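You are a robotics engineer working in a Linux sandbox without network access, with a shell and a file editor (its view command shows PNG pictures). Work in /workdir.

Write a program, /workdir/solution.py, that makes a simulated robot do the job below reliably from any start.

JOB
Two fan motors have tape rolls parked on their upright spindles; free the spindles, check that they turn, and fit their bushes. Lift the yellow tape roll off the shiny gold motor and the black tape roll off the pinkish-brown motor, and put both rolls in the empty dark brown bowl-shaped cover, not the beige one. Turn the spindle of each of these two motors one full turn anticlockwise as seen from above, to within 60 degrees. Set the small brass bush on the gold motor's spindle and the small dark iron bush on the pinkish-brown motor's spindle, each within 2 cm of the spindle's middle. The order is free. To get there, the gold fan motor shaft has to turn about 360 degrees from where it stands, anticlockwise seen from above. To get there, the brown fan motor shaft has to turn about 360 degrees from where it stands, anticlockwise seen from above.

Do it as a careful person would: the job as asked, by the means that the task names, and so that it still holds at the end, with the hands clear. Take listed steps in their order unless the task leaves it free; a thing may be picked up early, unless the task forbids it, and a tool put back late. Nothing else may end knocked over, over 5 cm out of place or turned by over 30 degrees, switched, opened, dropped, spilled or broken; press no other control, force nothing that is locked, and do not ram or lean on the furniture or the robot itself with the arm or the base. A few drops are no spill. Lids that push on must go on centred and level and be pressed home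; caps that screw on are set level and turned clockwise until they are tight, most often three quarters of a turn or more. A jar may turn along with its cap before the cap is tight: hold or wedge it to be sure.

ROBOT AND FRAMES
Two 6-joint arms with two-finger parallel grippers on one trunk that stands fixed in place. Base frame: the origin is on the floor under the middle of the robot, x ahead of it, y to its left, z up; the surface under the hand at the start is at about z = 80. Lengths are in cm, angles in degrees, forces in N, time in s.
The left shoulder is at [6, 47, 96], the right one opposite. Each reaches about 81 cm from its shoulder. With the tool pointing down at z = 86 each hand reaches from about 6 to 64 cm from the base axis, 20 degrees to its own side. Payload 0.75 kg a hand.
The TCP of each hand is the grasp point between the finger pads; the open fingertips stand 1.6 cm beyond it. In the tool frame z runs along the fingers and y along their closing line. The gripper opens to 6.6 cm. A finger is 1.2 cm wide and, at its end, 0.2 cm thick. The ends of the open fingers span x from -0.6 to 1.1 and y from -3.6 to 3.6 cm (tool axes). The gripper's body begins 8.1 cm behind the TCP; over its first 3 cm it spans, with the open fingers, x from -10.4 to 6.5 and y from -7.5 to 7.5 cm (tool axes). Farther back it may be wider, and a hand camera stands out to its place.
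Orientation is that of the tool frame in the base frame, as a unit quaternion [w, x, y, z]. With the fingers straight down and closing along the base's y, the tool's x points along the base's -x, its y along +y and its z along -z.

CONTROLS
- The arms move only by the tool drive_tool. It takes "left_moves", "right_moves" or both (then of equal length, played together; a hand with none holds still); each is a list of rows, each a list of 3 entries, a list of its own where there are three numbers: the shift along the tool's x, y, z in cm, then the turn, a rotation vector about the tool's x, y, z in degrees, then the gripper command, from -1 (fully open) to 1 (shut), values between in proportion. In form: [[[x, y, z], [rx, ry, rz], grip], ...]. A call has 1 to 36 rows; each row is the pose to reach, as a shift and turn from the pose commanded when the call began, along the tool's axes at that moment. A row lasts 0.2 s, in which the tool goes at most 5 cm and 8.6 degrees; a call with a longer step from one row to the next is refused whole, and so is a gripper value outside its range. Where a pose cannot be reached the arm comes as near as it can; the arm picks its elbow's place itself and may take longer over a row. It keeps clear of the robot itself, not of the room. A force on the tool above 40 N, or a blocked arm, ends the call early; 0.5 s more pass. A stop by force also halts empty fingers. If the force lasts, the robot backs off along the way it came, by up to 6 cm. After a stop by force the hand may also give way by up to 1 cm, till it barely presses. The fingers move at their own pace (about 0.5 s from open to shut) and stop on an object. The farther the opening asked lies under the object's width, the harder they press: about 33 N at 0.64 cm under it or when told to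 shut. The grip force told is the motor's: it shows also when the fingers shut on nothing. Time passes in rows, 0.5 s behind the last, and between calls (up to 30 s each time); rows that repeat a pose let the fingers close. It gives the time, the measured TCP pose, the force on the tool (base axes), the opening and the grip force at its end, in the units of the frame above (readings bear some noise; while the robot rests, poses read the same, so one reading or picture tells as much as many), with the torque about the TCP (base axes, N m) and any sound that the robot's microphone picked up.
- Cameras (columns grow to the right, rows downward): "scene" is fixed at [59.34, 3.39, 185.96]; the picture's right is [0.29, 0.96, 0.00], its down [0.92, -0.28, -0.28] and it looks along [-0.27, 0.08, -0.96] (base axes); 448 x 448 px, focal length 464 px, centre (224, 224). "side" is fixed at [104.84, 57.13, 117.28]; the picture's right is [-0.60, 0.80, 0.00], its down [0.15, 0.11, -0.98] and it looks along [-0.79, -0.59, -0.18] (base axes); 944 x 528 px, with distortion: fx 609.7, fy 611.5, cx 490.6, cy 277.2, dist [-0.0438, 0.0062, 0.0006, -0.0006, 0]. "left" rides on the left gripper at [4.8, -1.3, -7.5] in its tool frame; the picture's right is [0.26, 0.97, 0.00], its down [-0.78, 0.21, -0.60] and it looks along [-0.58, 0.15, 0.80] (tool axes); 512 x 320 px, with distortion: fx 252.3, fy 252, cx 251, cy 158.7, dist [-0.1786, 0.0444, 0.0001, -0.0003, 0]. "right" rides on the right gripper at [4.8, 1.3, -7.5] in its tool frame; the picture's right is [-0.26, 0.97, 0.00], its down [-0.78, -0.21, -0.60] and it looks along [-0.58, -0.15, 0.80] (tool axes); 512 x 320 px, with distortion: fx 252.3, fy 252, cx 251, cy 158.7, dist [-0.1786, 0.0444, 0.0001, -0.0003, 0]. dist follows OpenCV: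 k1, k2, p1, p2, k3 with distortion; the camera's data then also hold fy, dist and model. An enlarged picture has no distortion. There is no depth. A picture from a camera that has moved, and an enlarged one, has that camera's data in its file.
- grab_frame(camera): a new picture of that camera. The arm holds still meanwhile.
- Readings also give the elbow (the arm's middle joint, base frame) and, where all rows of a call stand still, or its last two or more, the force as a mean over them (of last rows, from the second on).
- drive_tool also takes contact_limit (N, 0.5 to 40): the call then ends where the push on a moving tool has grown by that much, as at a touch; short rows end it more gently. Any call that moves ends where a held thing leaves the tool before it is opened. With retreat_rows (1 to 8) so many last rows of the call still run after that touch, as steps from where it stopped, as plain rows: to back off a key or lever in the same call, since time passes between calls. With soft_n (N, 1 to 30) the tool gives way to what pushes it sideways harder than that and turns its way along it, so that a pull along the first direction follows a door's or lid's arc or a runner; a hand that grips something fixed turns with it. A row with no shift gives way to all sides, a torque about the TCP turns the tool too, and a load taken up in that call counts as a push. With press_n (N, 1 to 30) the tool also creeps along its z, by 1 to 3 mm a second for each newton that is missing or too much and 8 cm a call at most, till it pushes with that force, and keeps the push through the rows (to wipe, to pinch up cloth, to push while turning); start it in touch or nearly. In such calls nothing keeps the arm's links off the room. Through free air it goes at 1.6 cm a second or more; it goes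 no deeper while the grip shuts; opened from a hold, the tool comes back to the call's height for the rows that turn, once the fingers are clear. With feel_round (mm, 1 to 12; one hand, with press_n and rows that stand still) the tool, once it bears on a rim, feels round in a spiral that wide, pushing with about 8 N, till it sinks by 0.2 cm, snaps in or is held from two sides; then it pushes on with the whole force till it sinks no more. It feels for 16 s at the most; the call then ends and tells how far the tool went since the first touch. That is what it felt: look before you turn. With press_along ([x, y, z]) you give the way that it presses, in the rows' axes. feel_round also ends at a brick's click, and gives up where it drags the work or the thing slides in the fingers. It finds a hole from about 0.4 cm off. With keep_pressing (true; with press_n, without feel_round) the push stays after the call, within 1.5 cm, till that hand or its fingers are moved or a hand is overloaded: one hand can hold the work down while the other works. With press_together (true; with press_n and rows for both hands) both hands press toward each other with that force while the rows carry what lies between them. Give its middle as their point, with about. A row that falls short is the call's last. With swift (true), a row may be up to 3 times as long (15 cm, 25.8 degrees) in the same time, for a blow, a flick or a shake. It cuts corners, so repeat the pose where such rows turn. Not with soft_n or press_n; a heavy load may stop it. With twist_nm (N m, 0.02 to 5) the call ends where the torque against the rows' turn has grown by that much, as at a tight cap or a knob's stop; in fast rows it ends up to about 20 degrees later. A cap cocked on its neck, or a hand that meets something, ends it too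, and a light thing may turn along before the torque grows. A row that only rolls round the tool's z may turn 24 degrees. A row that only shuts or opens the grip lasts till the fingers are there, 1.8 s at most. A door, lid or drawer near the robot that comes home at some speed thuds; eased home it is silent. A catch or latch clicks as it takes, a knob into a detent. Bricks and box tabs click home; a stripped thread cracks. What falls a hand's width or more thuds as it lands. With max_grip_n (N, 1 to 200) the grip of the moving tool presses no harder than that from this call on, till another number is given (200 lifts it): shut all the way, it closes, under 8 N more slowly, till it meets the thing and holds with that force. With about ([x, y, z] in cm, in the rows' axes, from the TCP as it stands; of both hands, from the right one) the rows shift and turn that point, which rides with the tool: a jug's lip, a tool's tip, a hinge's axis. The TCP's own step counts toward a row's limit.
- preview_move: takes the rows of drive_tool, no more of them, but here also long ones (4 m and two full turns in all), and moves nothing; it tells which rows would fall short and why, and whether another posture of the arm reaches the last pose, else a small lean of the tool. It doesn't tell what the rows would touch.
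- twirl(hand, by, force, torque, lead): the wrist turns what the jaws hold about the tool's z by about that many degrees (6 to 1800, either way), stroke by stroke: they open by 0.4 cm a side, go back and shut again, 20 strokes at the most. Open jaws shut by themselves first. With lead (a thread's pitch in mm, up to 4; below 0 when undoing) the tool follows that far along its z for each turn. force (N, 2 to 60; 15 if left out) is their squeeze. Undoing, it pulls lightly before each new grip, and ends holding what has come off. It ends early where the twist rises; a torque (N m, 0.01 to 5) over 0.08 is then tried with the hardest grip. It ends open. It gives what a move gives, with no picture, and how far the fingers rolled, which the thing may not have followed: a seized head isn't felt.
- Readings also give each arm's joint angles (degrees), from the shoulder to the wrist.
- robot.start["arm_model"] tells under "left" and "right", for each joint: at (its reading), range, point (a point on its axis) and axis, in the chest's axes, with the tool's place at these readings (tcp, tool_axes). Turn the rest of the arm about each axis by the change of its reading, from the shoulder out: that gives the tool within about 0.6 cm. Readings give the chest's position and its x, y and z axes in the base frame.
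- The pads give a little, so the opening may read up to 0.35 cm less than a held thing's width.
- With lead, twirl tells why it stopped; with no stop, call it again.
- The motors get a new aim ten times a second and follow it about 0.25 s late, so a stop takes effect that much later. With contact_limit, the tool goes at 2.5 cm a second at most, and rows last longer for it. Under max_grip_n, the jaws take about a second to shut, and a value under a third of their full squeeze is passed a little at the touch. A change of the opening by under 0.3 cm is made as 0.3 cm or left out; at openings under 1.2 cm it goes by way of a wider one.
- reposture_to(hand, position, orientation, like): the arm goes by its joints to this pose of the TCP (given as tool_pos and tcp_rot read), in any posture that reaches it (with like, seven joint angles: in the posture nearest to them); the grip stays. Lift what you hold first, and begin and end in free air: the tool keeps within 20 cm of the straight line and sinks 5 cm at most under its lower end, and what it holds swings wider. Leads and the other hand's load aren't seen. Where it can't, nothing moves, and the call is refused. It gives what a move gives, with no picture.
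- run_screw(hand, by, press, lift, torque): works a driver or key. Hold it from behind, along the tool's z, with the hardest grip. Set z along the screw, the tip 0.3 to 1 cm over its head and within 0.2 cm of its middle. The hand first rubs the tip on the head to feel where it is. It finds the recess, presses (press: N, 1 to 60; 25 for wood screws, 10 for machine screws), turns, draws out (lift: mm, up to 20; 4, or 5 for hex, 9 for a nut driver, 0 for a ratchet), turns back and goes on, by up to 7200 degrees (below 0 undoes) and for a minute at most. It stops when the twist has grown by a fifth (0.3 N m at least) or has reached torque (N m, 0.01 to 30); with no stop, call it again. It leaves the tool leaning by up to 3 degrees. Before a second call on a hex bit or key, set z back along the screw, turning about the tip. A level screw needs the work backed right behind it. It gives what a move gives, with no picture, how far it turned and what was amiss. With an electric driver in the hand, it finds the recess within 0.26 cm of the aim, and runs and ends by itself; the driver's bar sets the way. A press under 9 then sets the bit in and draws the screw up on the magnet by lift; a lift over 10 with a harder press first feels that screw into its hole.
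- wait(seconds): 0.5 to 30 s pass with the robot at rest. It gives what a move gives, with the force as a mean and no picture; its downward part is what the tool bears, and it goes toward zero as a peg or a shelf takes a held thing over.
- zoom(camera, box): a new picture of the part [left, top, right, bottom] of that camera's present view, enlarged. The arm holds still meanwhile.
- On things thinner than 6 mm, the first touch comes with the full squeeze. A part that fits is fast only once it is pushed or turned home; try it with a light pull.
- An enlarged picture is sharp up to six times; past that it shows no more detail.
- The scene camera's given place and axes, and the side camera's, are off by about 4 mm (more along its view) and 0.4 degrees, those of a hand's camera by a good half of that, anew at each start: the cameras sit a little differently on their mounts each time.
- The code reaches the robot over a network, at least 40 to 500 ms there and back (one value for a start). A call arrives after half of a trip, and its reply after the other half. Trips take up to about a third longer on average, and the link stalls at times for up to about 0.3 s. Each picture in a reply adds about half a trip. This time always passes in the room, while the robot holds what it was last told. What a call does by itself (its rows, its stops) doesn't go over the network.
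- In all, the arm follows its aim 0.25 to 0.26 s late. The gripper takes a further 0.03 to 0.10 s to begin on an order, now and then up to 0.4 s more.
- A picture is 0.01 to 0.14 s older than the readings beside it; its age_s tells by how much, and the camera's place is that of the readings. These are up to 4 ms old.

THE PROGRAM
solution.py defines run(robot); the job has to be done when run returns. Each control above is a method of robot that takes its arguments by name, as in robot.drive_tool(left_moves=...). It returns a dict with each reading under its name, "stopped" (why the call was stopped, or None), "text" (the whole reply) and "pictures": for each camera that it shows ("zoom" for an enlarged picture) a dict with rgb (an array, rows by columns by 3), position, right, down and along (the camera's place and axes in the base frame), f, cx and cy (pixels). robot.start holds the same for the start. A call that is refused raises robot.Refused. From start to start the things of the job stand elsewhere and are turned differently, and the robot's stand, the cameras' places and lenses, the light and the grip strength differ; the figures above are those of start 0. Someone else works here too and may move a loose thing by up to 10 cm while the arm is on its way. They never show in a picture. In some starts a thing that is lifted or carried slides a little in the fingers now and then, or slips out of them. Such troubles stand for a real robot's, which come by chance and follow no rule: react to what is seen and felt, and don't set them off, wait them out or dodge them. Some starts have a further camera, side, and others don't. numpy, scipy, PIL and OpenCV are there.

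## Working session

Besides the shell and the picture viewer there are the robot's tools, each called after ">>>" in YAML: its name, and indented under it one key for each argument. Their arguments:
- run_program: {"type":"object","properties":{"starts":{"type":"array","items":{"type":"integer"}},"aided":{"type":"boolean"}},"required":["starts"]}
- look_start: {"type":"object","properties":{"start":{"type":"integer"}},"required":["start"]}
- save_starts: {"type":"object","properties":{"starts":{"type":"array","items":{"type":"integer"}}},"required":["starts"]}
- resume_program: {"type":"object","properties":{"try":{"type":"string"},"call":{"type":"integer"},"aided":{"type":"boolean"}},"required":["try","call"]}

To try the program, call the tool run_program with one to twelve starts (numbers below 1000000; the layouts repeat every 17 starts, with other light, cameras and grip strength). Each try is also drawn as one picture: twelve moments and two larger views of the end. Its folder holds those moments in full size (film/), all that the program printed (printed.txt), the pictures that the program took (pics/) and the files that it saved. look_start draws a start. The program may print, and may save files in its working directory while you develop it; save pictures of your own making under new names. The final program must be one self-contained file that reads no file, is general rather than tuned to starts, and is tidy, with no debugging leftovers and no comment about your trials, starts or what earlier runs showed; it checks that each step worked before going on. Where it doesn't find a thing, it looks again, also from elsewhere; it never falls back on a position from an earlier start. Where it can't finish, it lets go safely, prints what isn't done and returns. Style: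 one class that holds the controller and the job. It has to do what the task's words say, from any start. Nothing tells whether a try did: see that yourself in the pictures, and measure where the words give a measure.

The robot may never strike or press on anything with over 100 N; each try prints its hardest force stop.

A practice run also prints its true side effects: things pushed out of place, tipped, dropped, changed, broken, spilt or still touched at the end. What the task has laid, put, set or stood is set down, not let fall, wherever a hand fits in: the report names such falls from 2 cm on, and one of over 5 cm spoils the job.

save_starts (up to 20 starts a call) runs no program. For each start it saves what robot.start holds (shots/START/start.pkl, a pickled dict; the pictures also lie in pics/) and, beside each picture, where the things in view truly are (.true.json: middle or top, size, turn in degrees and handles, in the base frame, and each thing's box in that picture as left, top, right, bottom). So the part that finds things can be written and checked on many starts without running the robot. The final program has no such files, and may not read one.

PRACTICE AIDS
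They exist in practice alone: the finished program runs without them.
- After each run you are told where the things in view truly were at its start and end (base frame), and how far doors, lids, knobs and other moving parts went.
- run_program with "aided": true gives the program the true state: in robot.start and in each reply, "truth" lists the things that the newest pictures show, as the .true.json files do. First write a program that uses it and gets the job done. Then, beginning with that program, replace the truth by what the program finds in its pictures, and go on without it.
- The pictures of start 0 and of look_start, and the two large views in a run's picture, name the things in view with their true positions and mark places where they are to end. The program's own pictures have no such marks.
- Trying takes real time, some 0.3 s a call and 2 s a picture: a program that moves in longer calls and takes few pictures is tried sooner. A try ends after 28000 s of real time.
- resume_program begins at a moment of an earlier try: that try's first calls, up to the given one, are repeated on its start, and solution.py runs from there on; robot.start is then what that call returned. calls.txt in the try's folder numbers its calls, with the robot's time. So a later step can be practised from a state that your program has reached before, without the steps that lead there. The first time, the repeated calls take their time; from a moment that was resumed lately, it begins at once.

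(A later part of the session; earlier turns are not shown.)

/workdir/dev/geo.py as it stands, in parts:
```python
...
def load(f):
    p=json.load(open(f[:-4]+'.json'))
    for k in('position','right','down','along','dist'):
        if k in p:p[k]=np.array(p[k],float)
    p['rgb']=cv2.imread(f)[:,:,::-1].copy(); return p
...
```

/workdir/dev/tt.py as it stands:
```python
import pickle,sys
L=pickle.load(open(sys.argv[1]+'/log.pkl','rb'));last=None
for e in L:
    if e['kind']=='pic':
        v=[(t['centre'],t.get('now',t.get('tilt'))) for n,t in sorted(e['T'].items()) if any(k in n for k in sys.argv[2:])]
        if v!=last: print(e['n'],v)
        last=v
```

>>> run_program:
  starts: [5,8]
  aided: true

```text
start 5: the program ran to its end; ended at 477 s after 301 calls; force stops 2, the hardest at 61 N; side effects: tape black is still touched; picture: runs/014_start5/film.png
truly, at the start (base frame, cm): yellow tape roll middle [53.5, 30.2, 87.3], turned -90.0 degrees; cover top [37.0, 9.0, 80.4], turned -90.0 degrees; insulating tape roll middle [48.0, -12.0, 89.3], turned -90.0 degrees; gold fan motor shaft middle [53.5, 30.2, 87.9], turned to 0.0 degrees (shut 0.0, open 360.0); brown fan motor shaft middle [48.0, -12.0, 89.5], turned to 0.0 degrees (shut 0.0, open 360.0); brass shaft bush middle [24.5, 15.5, 80.7], turned 130.0 degrees; gold fan motor middle [53.5, 30.2, 83.3], turned -70.0 degrees; iron shaft bush middle [28.0, -11.7, 80.7], turned -66.0 degrees; brown fan motor middle [48.0, -12.0, 84.2], turned -90.0 degrees; yellow screwdriver middle [33.5, 27.3, 81.2], turned 85.0 degrees; scorched motor cover middle [37.0, 9.0, 82.2], turned -90.0 degrees; teal nose pliers middle [35.0, 36.5, 80.8], turned -5.0 degrees; teal nose pliers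 handle middle [33.3, 38.8, 81.6], turned to 1.0 degrees (shut 0.0, open 34.0); red nose pliers middle [35.5, 39.5, 80.5], turned -15.0 degrees; red nose pliers handle middle [34.6, 41.9, 80.5], turned to 2.0 degrees (shut 0.0, open 34.0); slate fan motor shaft middle [51.8, 50.5, 92.0], turned to 0.0 degrees (shut 0.0, open 360.0)
truly, at the end (base frame, cm): yellow tape roll middle [28.0, 16.5, 81.8], turned -7.0 degrees; cover top [37.5, 9.8, 80.4], turned -89.0 degrees; insulating tape roll middle [17.0, 38.4, 86.4], turned 160.0 degrees; gold fan motor shaft middle [54.3, 30.5, 87.9], turned to 0.0 degrees (shut 0.0, open 360.0); brown fan motor shaft middle [48.0, -12.0, 89.5], turned to -8.6 degrees (shut 0.0, open 360.0); brass shaft bush middle [24.4, 15.5, 80.7], turned 130.0 degrees; gold fan motor middle [54.3, 30.5, 83.3], turned -64.0 degrees; iron shaft bush middle [35.3, -19.4, 80.7], turned -97.0 degrees; brown fan motor middle [48.0, -12.0, 84.2], turned -90.0 degrees; yellow screwdriver middle [30.9, 28.1, 81.2], turned 88.0 degrees; teal nose pliers handle middle [33.3, 38.8, 81.6], turned to 1.0 degrees (shut 0.0, open 34.0); teal nose pliers middle [35.0, 36.5, 80.8], turned -5.0 degrees; red nose pliers middle [35.5, 39.5, 80.5], turned -15.0 degrees; red nose pliers handle middle [34.6, 41.9, 80.5], turned to 2.0 degrees (shut 0.0, open 34.0); pink combination pliers middle [32.8, 50.6, 80.7], turned -19.0 degrees; pink combination pliers handle middle [31.7, 53.9, 80.7], turned to 5.0 degrees (shut 0.0, open 34.0)
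truly, parts that move: gold fan motor shaft turns from 0 (shut) to 360 (open) degrees: 0 at the start, 0 to 0 on the way, 0 at the end; brown fan motor shaft turns from 0 (shut) to 360 (open) degrees: 0 at the start, -8.6 to 0 on the way, -8.6 at the end; teal nose pliers handle turns from 0 (shut) to 34 (open) degrees: 1 at the start, 1 to 1 on the way, 1 at the end; red nose pliers handle turns from 0 (shut) to 34 (open) degrees: 2 at the start, 2 to 2 on the way, 2 at the end; slate fan motor shaft turns from 0 (shut) to 360 (open) degrees: 0 at the start, 0 to 0 on the way, 0 at the end; pink combination pliers handle turns from 0 (shut) to 34 (open) degrees: 5 at the start, 5 to 5 on the way, 5 at the end; capacitor drawer slides from 0 (shut) to 300 (open) mm: 0 at the start, 0 to 0 on the way, 0 at the end; tool drawer slides from 0 (shut) to 300 (open) mm: 0 at the start, 0 to 0 on the way, 0 at the end
the yellow roll slipped out of the fingers; trying again
the cover is not where it was looked for; trying again
the cover is not where it was looked for; trying again
the cover is not where it was looked for; trying again
the cover is not where it was looked for; trying again
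not done: stow_roll left
the gold motor is not where it was looked for; trying again
the gold motor is not where it was looked for; trying again
the gold motor is not where it was looked for; trying again
the gold motor is not where it was looked for; trying again
the gold motor is not where it was looked for; trying again
not done: fit_bush left
the black roll slipped out of the fingers; trying again
the left hand stays 19.7 cm short; trying again
the left hand stays 14.9 cm short; trying again
the left hand stays 17.1 cm short; trying again
the left hand stays 20.0 cm short; trying again
not done: stow_roll right
the iron bush is not seated; trying again
the left hand stays 27.3 cm short; trying again
the left hand stays 6.7 cm short; trying again
the left hand stays 3.2 cm short; trying again
the left hand stays 11.8 cm short; trying again
not done: fit_bush right

start 8: the program ran to its end; ended at 331 s after 282 calls; force stops 0; side effects: bush tipped; bush was dropped, not set down; picture: runs/014_start8/film.png
truly, at the start (base frame, cm): yellow tape roll middle [53.5, 30.2, 87.3], turned -90.0 degrees; cover top [35.4, 7.7, 80.4], turned -21.0 degrees; insulating tape roll middle [48.0, -12.0, 89.3], turned -90.0 degrees; gold fan motor shaft middle [53.5, 30.2, 87.9], turned to 0.0 degrees (shut 0.0, open 360.0); brown fan motor shaft middle [48.0, -12.0, 89.5], turned to 0.0 degrees (shut 0.0, open 360.0); brass shaft bush middle [37.7, 21.3, 80.7], turned 164.0 degrees; gold fan motor middle [53.5, 30.2, 83.3], turned -70.0 degrees; iron shaft bush middle [23.7, -19.1, 80.7], turned 160.0 degrees; brown fan motor middle [48.0, -12.0, 84.2], turned -90.0 degrees; yellow screwdriver middle [33.5, 27.3, 81.2], turned 85.0 degrees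; scorched motor cover middle [35.4, 7.7, 82.2], turned -21.0 degrees; teal nose pliers middle [35.0, 36.5, 80.8], turned -5.0 degrees; teal nose pliers handle middle [33.3, 38.8, 81.6], turned to 1.0 degrees (shut 0.0, open 34.0); red nose pliers middle [35.5, 39.5, 80.5], turned -15.0 degrees; red nose pliers handle middle [34.6, 41.9, 80.5], turned to 2.0 degrees (shut 0.0, open 34.0); slate fan motor shaft middle [51.8, 50.5, 92.0], turned to 0.0 degrees (shut 0.0, open 360.0)
truly, at the end (base frame, cm): yellow tape roll middle [33.3, 4.8, 82.0], turned 88.0 degrees; cover top [34.7, 7.4, 80.4], turned -23.0 degrees; insulating tape roll middle [35.6, 9.3, 82.4], turned -78.0 degrees; gold fan motor shaft middle [53.5, 30.2, 87.9], turned to -0.3 degrees (shut 0.0, open 360.0); brown fan motor shaft middle [48.0, -12.0, 89.5], turned to -2.4 degrees (shut 0.0, open 360.0); brass shaft bush middle [53.5, 30.2, 87.1], turned -166.0 degrees; gold fan motor middle [53.5, 30.2, 83.3], turned -70.0 degrees; iron shaft bush middle [-9.2, -19.0, 5.9], turned -133.0 degrees; brown fan motor middle [48.0, -12.0, 84.2], turned -90.0 degrees; water bottle middle [34.7, 64.7, 94.9], turned -30.0 degrees; pink combination pliers middle [32.8, 50.6, 80.7], turned -19.0 degrees; pink combination pliers handle middle [31.7, 53.9, 80.7], turned to 5.0 degrees (shut 0.0, open 34.0); slate fan motor shaft middle [51.8, 50.5, 92.0], turned to 0.0 degrees (shut 0.0, open 360.0); teal nose pliers handle middle [33.3, 38.8, 81.6], turned to 1.0 degrees (shut 0.0, open 34.0); red nose pliers handle middle [34.6, 41.9, 80.5], turned to 2.0 degrees (shut 0.0, open 34.0); red nose pliers middle [35.5, 39.5, 80.5], turned -15.0 degrees
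truly, parts that move: gold fan motor shaft turns from 0 (shut) to 360 (open) degrees: 0 at the start, -0.7 to 0 on the way, -0.3 at the end; brown fan motor shaft turns from 0 (shut) to 360 (open) degrees: 0 at the start, -2.4 to 0 on the way, -2.4 at the end; teal nose pliers handle turns from 0 (shut) to 34 (open) degrees: 1 at the start, 1 to 1 on the way, 1 at the end; red nose pliers handle turns from 0 (shut) to 34 (open) degrees: 2 at the start, 2 to 2 on the way, 2 at the end; slate fan motor shaft turns from 0 (shut) to 360 (open) degrees: 0 at the start, 0 to 0 on the way, 0 at the end; pink combination pliers handle turns from 0 (shut) to 34 (open) degrees: 5 at the start, 5 to 5 on the way, 5 at the end; tool drawer slides from 0 (shut) to 300 (open) mm: 0 at the start, 0 to 0 on the way, 0 at the end
the yellow roll slipped out of the fingers; trying again
the yellow roll is not where it was looked for; trying again
the brass bush is not where it was looked for; trying again
the brass bush slipped out of the fingers; trying again
the black roll slipped out of the fingers; trying again
the iron bush is not seated; trying again
the iron bush is not where it was looked for; trying again
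the iron bush is not where it was looked for; trying again
the iron bush is not where it was looked for; trying again
the iron bush is not where it was looked for; trying again
not done: fit_bush right
```

```bash
cd /workdir && grep -vE "in hand|offset|calibrate|survey" runs/014_start5/notes.txt | cut -c1-150 | head -75; python3 dev/tt.py runs/014_start5 "yellow tape" scorched | head
```

```text
[16 12s] spot gold motor [53.89 30.58 86.24] [-2.44 -4.09] 0.64 0.93 [235 205 176] 74.00
[16 12s] spot yellow roll [53.98 30.55 86.19] [-2.47 -4.09] 0.67 1.00 [185 169 89.91] 74.00
[18 14s] spot yellow roll [53.93 30.49 86.40] [-2.03 -4.15] 0.74 1.00 [178 162 72.46] 74.00
[23 21s] gripped yellow roll 3.64
[24 23s] DROP yellow roll 18 19
[27 30s] TROUBLE the yellow roll slipped out of the fingers
[31 38s] change [39.50 12.60 80.60] 1.08
[32 38s] recognise yellow roll [39.02 12.45 83.63] [-0.28 -0.78 0.56] 0.80 237 [171 158 64.35] 80.00
[32 38s] change [53.60 30.30 86.40] 1.03
[33 38s] recognise yellow roll [54.16 31.20 85.08] [-0.18 -0.34 0.92] 0.49 233 [153 133 110] 80.00
[33 38s] change [18.50 25.20 80.00] 0.11
[34 38s] recognise yellow roll [18.44 23.90 80.55] [-1.00 0.01 0.08] 0.53 172 [80.28 79.87 81.79] 80.00
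[34 38s] change [64.10 34.20 80.00] 0.10
[35 38s] change [29.30 -4.80 80.00] 0.09
[36 38s] grip left [8.60 -64.42 -24.00]
[36 38s] grip right [10.48 9.53 36.00]
[40 49s] recognise yellow roll [39.74 12.48 82.58] [-0.36 -0.78 0.51] 0.75 206 [168 149 59.70] 74.00
[40 49s] grip left [7.41 -70.06 -18.00]
[44 56s] spot yellow roll [39.95 12.70 82.36] [-20.76 -44.18] 0.79 1.00 [149 132 51.43] 74.00
[48 62s] gripped yellow roll 3.64
[50 64s] spot yellow roll [40.27 12.82 87.21] [-20.46 -44.65] 0.78 0.76 [128 111 45.00] 74.00
[52 68s] spot yellow roll [39.86 13.97 86.84] [0.09 -0.28] 0.64 0.74 [175 151 72.61] 73.00
[52 68s] TROUBLE the cover is not where it was looked for
[59 83s] spot yellow roll [40.42 14.11 87.09] [-0.31 0.23] 0.64 0.74 [185 160 80.28] 80.00
[59 83s] TROUBLE the cover is not where it was looked for
[66 98s] spot yellow roll [40.45 14.19 86.93] [-0.39 -0.01] 0.62 0.74 [184 161 78.22] 78.00
[66 98s] TROUBLE the cover is not where it was looked for
[73 114s] spot yellow roll [40.37 14.11 87.03] [-0.26 0.15] 0.63 0.74 [182 156 75.59] 78.00
[73 114s] TROUBLE the cover is not where it was looked for
[79 126s] spot gold motor [53.92 30.57 86.26] [-2.36 -3.99] 0.60 0.95 [223 196 167] 72.00
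[80 126s] spot gold motor [53.95 30.57 86.23] [-2.60 -3.89] 0.80 0.36 [227 195 158] 72.00
[84 134s] TROUBLE the gold motor is not where it was looked for
[89 145s] TROUBLE the gold motor is not where it was looked for
[93 154s] TROUBLE the gold motor is not where it was looked for
[97 163s] TROUBLE the gold motor is not where it was looked for
[101 173s] TROUBLE the gold motor is not where it was looked for
[109 182s] spot brown motor [48.33 -12.43 88.28] [-2.19 1.92] 0.69 0.92 [143 112 104] 82.00
[109 182s] spot black roll [48.48 -12.33 88.02] [-2.08 2.09] 0.73 1.00 [71.85 69.44 71.08] 82.00
[114 188s] spot black roll [48.08 -12.00 88.05] [-2.11 2.93] 0.78 1.00 [74.00 71.50 72.50] 82.00
[118 193s] gripped black roll 5.88
[119 195s] DROP black roll 2 8
[122 199s] TROUBLE the black roll slipped out of the fingers
[126 206s] change [41.00 0.60 80.00] 1.13
[127 206s] recognise black roll [41.09 1.08 80.52] [-0.12 -0.11 0.99] 0.72 257 [56.19 54.72 56.60] 80.00
[127 206s] change [47.60 -11.70 88.40] 1.11
[128 206s] change [60.50 -27.00 80.00] 0.14
[129 206s] change [18.50 40.20 80.00] 0.10
[130 206s] recognise black roll [20.02 38.73 79.75] [1.00 -0.00 -0.06] 0.47 206 [63.25 49.55 46.12] 80.00
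[130 206s] grip right [9.16 -60.00 36.00]
[130 206s] grip left [2.54 -15.00 8.00]
[133 216s] recognise black roll [41.83 0.56 80.49] [-0.11 -0.05 0.99] 0.56 257 [89.00 82.70 81.52] 72.00
[133 216s] grip left [3.51 -15.00 4.00]
[137 221s] spot black roll [41.22 0.36 79.94] [-4.05 -2.39] 0.60 0.95 [87.83 80.20 76.73] 72.00
[140 223s] spot black roll [41.27 0.38 79.89] [-4.18 -2.30] 0.66 1.00 [84.68 78.88 74.96] 72.00
[143 228s] gripped black roll 5.85
[145 229s] spot black roll [41.29 0.24 82.31] [-3.17 -1.14] 0.71 0.87 [69.72 66.77 68.03] 72.00
[145 229s] set down black roll 102.71 [28.99 -20.60 80.00] 0.00 12 3.19
[153 253s] TROUBLE the left hand stays 19.7 cm short
[160 271s] TROUBLE the left hand stays 16.4 cm short
[167 280s] TROUBLE the left hand stays 14.9 cm short
[174 286s] TROUBLE the left hand stays 16.0 cm short
[181 292s] TROUBLE the left hand stays 17.1 cm short
[188 298s] TROUBLE the left hand stays 18.3 cm short
[195 305s] TROUBLE the left hand stays 20.0 cm short
[202 311s] TROUBLE the left hand stays 21.4 cm short
[206 315s] spot brown motor [48.39 -12.43 88.26] [-2.07 2.05] 0.64 0.95 [166 131 123] 91.00
[207 315s] spot brown motor [48.38 -12.43 88.23] [-1.93 2.36] 0.75 0.72 [146 115 108] 91.00
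[209 319s] grip right [0.40 0.00 6.00]
[212 323s] spot iron bush [28.85 -12.41 79.68] [-1.10 1.83] 0.60 1.00 [81.70 74.14 63.32] 91.00
[212 323s] grip right [0.40 0.00 6.00]
[216 328s] spot iron bush [28.47 -12.17 79.69] [-1.85 1.80] 0.75 1.00 [74.84 67.75 58.03] 91.00
[220 332s] gripped iron bush 2.34
[222 334s] spot iron bush [28.64 -12.22 82.43] [-0.81 2.75] 0.84 0.74 [51.73 44.90 37.14] 91.00
[225 338s] spot iron bush [48.01 -12.66 91.71] [-9.70 -4.13] 0.79 0.73 [71.44 65.46 55.46] 91.00
[225 338s] spot brown motor [48.27 -12.30 88.21] [-2.44 2.45] 0.77 0.44 [184 150 141] 91.00
3 [([53.5, 30.2, 87.3], 0)]
31 [([37.0, 9.0, 82.2], 0), ([39.0, 12.2, 82.6], 55)]
50 [([37.6, 9.4, 82.2], 0), ([39.5, 12.5, 87.4], 56)]
52 [([37.6, 9.4, 82.2], 0), ([40.6, 14.0, 88.8], 4)]
55 [([37.6, 9.4, 82.2], 0), ([24.8, 53.3, 111.4], 42)]
59 [([37.6, 9.4, 82.2], 0), ([41.2, 14.2, 89.1], 4)]
62 [([37.6, 9.4, 82.2], 0), ([24.9, 53.4, 111.4], 42)]
66 [([37.6, 9.4, 82.2], 0), ([41.2, 14.3, 88.9], 4)]
69 [([37.6, 9.4, 82.2], 0), ([24.8, 53.3, 111.4], 42)]
73 [([37.6, 9.4, 82.2], 0), ([41.1, 14.2, 89.0], 4)]
```

View /workdir/runs/014_start5/film.png

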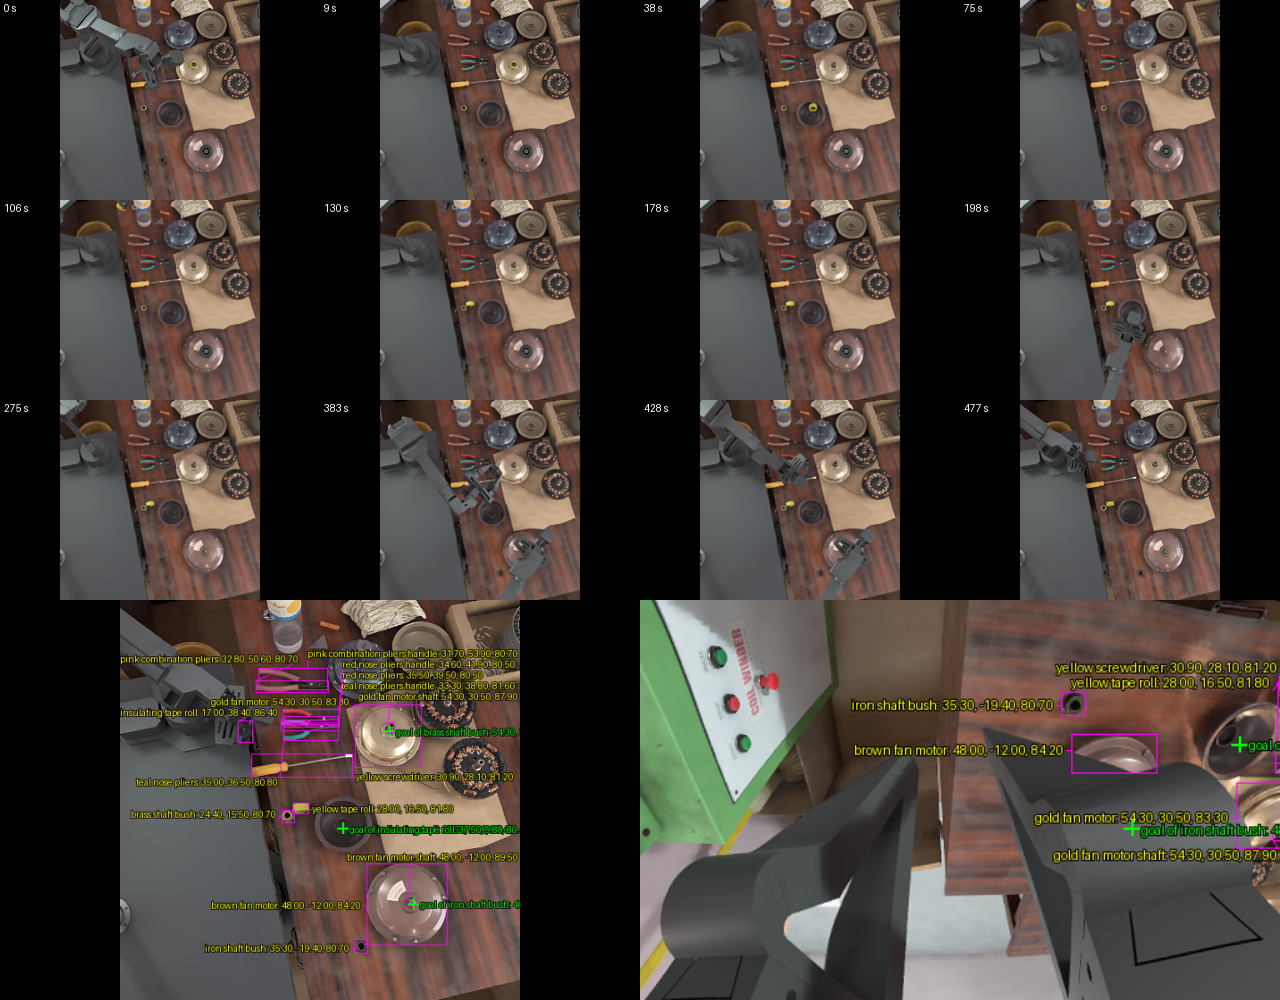

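```bash
cd /workdir && python3 - <<'E'
import pickle
L=pickle.load(open('runs/014_start5/log.pkl','rb'))
for e in L:
    if e['kind']=='move' and 147<=e['n']<=150: print(e['n'],e['st']['text'][:420].replace('\n',' | '),e['st']['left_joint angles'],'\n')
print(e.keys() if e['kind']=='move' else '', [k for k in [x for x in L if x['kind']=='move'][0]['st']])
E
grep -E "DROP|TROUB|change|recog|grip|set down|THREAD|SEAT|placed|spot cover" runs/014_start8/notes.txt | cut -c1-140 | head -70;  python3 dev/tt.py runs/014_start8 "yellow tape" | head -20
```

```text
147 time: 232.2 | left_tool_pos: [39.34, -3.39, 91.93] | left_tcp_rot: [0.053, 0.551, 0.833, 0.001] | left_contact_force: [-3.9, 8.2, 0.9] | left_wrist_torque: [-0.32, -0.33, -0.05] | left_gripper_width: 5.85 | left_grasp_force: 33.0 | left_joint angles: [57.4, 62.6, 0.0, 13.4, -2.6, 98.5, -10.1] | left_elbow: [21.81, 22.29, 104.51] | left hand out of reach, approached as far as the arm can: row 3 (row 3: the arm is stretched; short by 1. [57.4, 62.6, 0.0, 13.4, -2.6, 98.5, -10.1] 

148 time: 235.4 | left_tool_pos: [38.52, -2.17, 93.38] | left_tcp_rot: [0.039, 0.543, 0.839, 0.006] | left_contact_force: [-16.1, 28.0, -6.4] | left_wrist_torque: [-0.33, -0.3, -0.01] | left_gripper_width: 5.85 | left_grasp_force: 33.6 | left_joint angles: [57.3, 55.5, 0.0, 24.6, -2.5, 96.2, -8.9] | left_elbow: [21.2, 23.29, 108.1] | right_tool_pos: [27.37, -39.13, 113.53] | right_tcp_rot: [0.019, -0.175, 0.984, 0.007] | right_contact_force:  [57.3, 55.5, 0.0, 24.6, -2.5, 96.2, -8.9] 

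149 time: 239.0 | left_tool_pos: [38.18, -2.82, 94.47] | left_tcp_rot: [0.044, 0.542, 0.839, -0.002] | left_contact_force: [-8.1, 14.0, -2.1] | left_wrist_torque: [-0.33, -0.35, -0.03] | left_gripper_width: 5.85 | left_grasp_force: 32.7 | left_joint angles: [57.8, 58.8, 0.0, 15.9, -2.0, 100.6, -8.4] | left_elbow: [21.28, 22.7, 106.52] | left hand out of reach, approached as far as the arm can: row 14 (row 14: the arm is stretched; short b [57.8, 58.8, 0.0, 15.9, -2.0, 100.6, -8.4] 

150 time: 242.5 | left_tool_pos: [37.4, -2.71, 95.3] | left_tcp_rot: [0.049, 0.542, 0.839, -0.002] | left_contact_force: [-16.3, 27.3, -7.4] | left_wrist_torque: [-0.29, -0.32, -0.02] | left_gripper_width: 5.85 | left_grasp_force: 32.6 | left_joint angles: [58.5, 53.4, 0.0, 24.9, -2.3, 96.5, -7.7] | left_elbow: [20.41, 23.41, 109.1] | right_tool_pos: [27.34, -39.11, 113.55] | right_tcp_rot: [0.02, -0.176, 0.984, 0.006] | right_contact_force:  [58.5, 53.4, 0.0, 24.9, -2.3, 96.5, -7.7] 

 ['stopped', 'text', 'time', 'left_tool_pos', 'left_tcp_rot', 'left_contact_force', 'left_wrist_torque', 'left_gripper_width', 'left_grasp_force', 'left_joint angles', 'left_elbow', 'right_tool_pos', 'right_tcp_rot', 'right_contact_force', 'right_wrist_torque', 'right_gripper_width', 'right_grasp_force', 'right_joint angles', 'right_elbow', "left joints allow a turn about the tool's z of", 'chest position', 'chest axes']
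[25 24s] gripped yellow roll 3.64
[27 30s] DROP yellow roll 0 1
[30 34s] TROUBLE the yellow roll slipped out of the fingers
[34 43s] change [39.20 8.70 80.60] 1.12
[35 43s] recognise yellow roll [38.60 8.76 82.80] [0.38 0.16 0.91] 0.73 237 [159 149 62.10] 70.00
[35 43s] change [53.90 30.00 86.40] 1.03
[36 43s] recognise yellow roll [54.12 30.49 86.51] [-0.10 -0.32 0.94] 0.55 231 [138 118 97.66] 70.00
[36 43s] change [74.90 22.80 80.00] 0.24
[37 43s] change [71.60 12.30 80.00] 0.19
[38 43s] recognise yellow roll [70.25 12.45 79.75] [-0.58 -0.67 -0.46] 0.49 100 [54.34 49.73 46.14] 70.00
[38 43s] change [69.50 20.10 80.00] 0.14
[39 43s] recognise yellow roll [68.46 21.36 79.59] [-0.78 0.57 -0.24] 0.47 102 [130 105 77.81] 70.00
[39 43s] grip left [8.79 -90.00 2.00]
[39 43s] grip right [21.44 0.00 36.00]
[43 54s] recognise yellow roll [38.68 8.83 82.20] [0.36 0.14 0.92] 0.67 235 [178 168 80.91] 93.00
[43 54s] grip left [6.75 15.00 0.00]
[51 62s] TROUBLE the yellow roll is not where it was looked for
[55 69s] change [53.90 30.00 86.40] 1.04
[56 69s] recognise yellow roll [54.15 30.57 86.27] [-0.10 -0.33 0.94] 0.54 231 [138 119 97.96] 70.00
[56 69s] change [40.10 7.50 80.60] 0.74
[57 69s] recognise yellow roll [37.81 8.48 82.76] [0.37 0.16 0.91] 0.75 237 [154 146 61.60] 70.00
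[57 69s] change [29.00 6.30 80.00] 0.53
[58 69s] change [35.60 3.30 80.60] 0.29
[59 69s] change [74.90 23.10 80.00] 0.25
[60 69s] recognise yellow roll [76.67 23.18 81.56] [0.38 0.84 0.38] 0.50 173 [48.77 41.77 42.31] 70.00
[60 69s] grip left [6.50 75.00 36.00]
[64 81s] recognise yellow roll [37.90 8.55 82.21] [0.35 0.14 0.93] 0.68 235 [195 182 87.94] 93.00
[64 81s] grip left [6.40 75.00 36.00]
[74 94s] gripped yellow roll 3.69
[80 104s] spot cover [34.35 7.79 78.98] [-0.42 -2.14] 0.56 0.61 [106 85.27 81.96] 73.00
[82 106s] spot cover [34.46 7.66 79.43] [-0.20 -2.80] 0.54 0.42 [106 81.36 77.06] 68.00
[84 110s] placed [0.01 0.02 -0.09] [2.4, -3.2, 5.5]
[89 114s] recognise yellow roll [33.30 5.54 81.45] [0.26 0.41 -0.87] 0.77 94 [174 172 73.32] 75.00
[96 126s] grip left [0.00 0.00 0.00]
[99 131s] grip left [0.00 0.00 0.00]
[103 135s] TROUBLE the brass bush is not where it was looked for
[109 141s] grip left [0.00 0.00 0.00]
[113 148s] grip left [0.00 0.00 0.00]
[120 156s] gripped brass bush 2.46
[120 156s] DROP brass bush 3 5
[123 160s] TROUBLE the brass bush slipped out of the fingers
[127 166s] change [30.80 19.50 80.00] 0.98
[128 166s] recognise brass bush [31.41 20.06 81.09] [-0.00 0.01 1.00] 0.67 315 [153 130 88.73] 70.00
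[128 166s] change [38.60 21.30 80.00] 0.98
[129 166s] grip left [0.00 0.00 0.00]
[133 174s] recognise brass bush [31.71 20.11 80.54] [-0.03 -0.04 1.00] 0.55 299 [209 186 133] 96.00
[133 174s] grip left [0.00 0.00 0.00]
[140 183s] gripped brass bush 2.44
[158 203s] THREAD [-0.13 0.01 0.43] -> [-0.00 -0.02 -1.06] [-18.3, 7.1, -1.7]
[162 207s] SEAT [0.01 -0.03 0.10] 0.50
[174 224s] gripped black roll 5.85
[178 229s] spot cover [34.68 7.52 80.68] [1.48 -1.79] 0.68 0.28 [117 98.30 87.00] 71.00
[178 229s] DROP black roll 0 3
[181 232s] TROUBLE the black roll slipped out of the fingers
[186 241s] change [48.50 -12.00 88.40] 1.19
[187 241s] change [32.90 3.90 80.60] 1.17
[188 241s] recognise black roll [33.10 3.33 85.72] [0.19 0.35 0.92] 0.75 263 [51.29 47.70 49.57] 70.00
[188 241s] change [61.70 -27.00 80.00] 0.18
[189 241s] grip right [8.18 0.00 32.00]
[189 241s] grip left [7.28 -45.00 0.00]
[193 250s] recognise black roll [32.24 3.69 85.53] [0.24 0.31 0.92] 0.77 259 [68.01 64.14 66.62] 71.00
[193 250s] grip right [2.13 0.00 32.00]
[201 259s] gripped black roll 5.69
[205 263s] spot cover [34.70 7.48 80.69] [1.90 -1.88] 0.67 0.27 [120 102 89.04] 74.00
[207 264s] spot cover [34.47 7.61 80.51] [2.73 -4.33] 0.77 0.29 [159 138 115] 77.00
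[209 268s] placed [0.05 0.01 0.08] [1.7, 2.6, 5.7]
[213 272s] recognise black roll [35.57 9.40 82.95] [0.06 0.01 1.00] 0.70 244 [86.14 81.45 81.11] 97.00
[220 280s] grip right [0.40 0.00 6.00]
[223 284s] grip right [0.40 0.00 6.00]
[230 293s] gripped iron bush 2.46
3 [([53.5, 30.2, 87.3], 0)]
34 [([38.1, 8.8, 82.0], 156)]
51 [([37.6, 8.7, 82.3], 137)]
55 [([37.3, 8.5, 82.0], 156)]
76 [([37.4, 8.3, 85.1], 155)]
80 [([38.3, 12.6, 88.4], 177)]
82 [([33.7, 5.9, 86.2], 179)]
89 [([33.3, 5.0, 82.0], 154)]
213 [([33.3, 4.8, 82.0], 155)]
```

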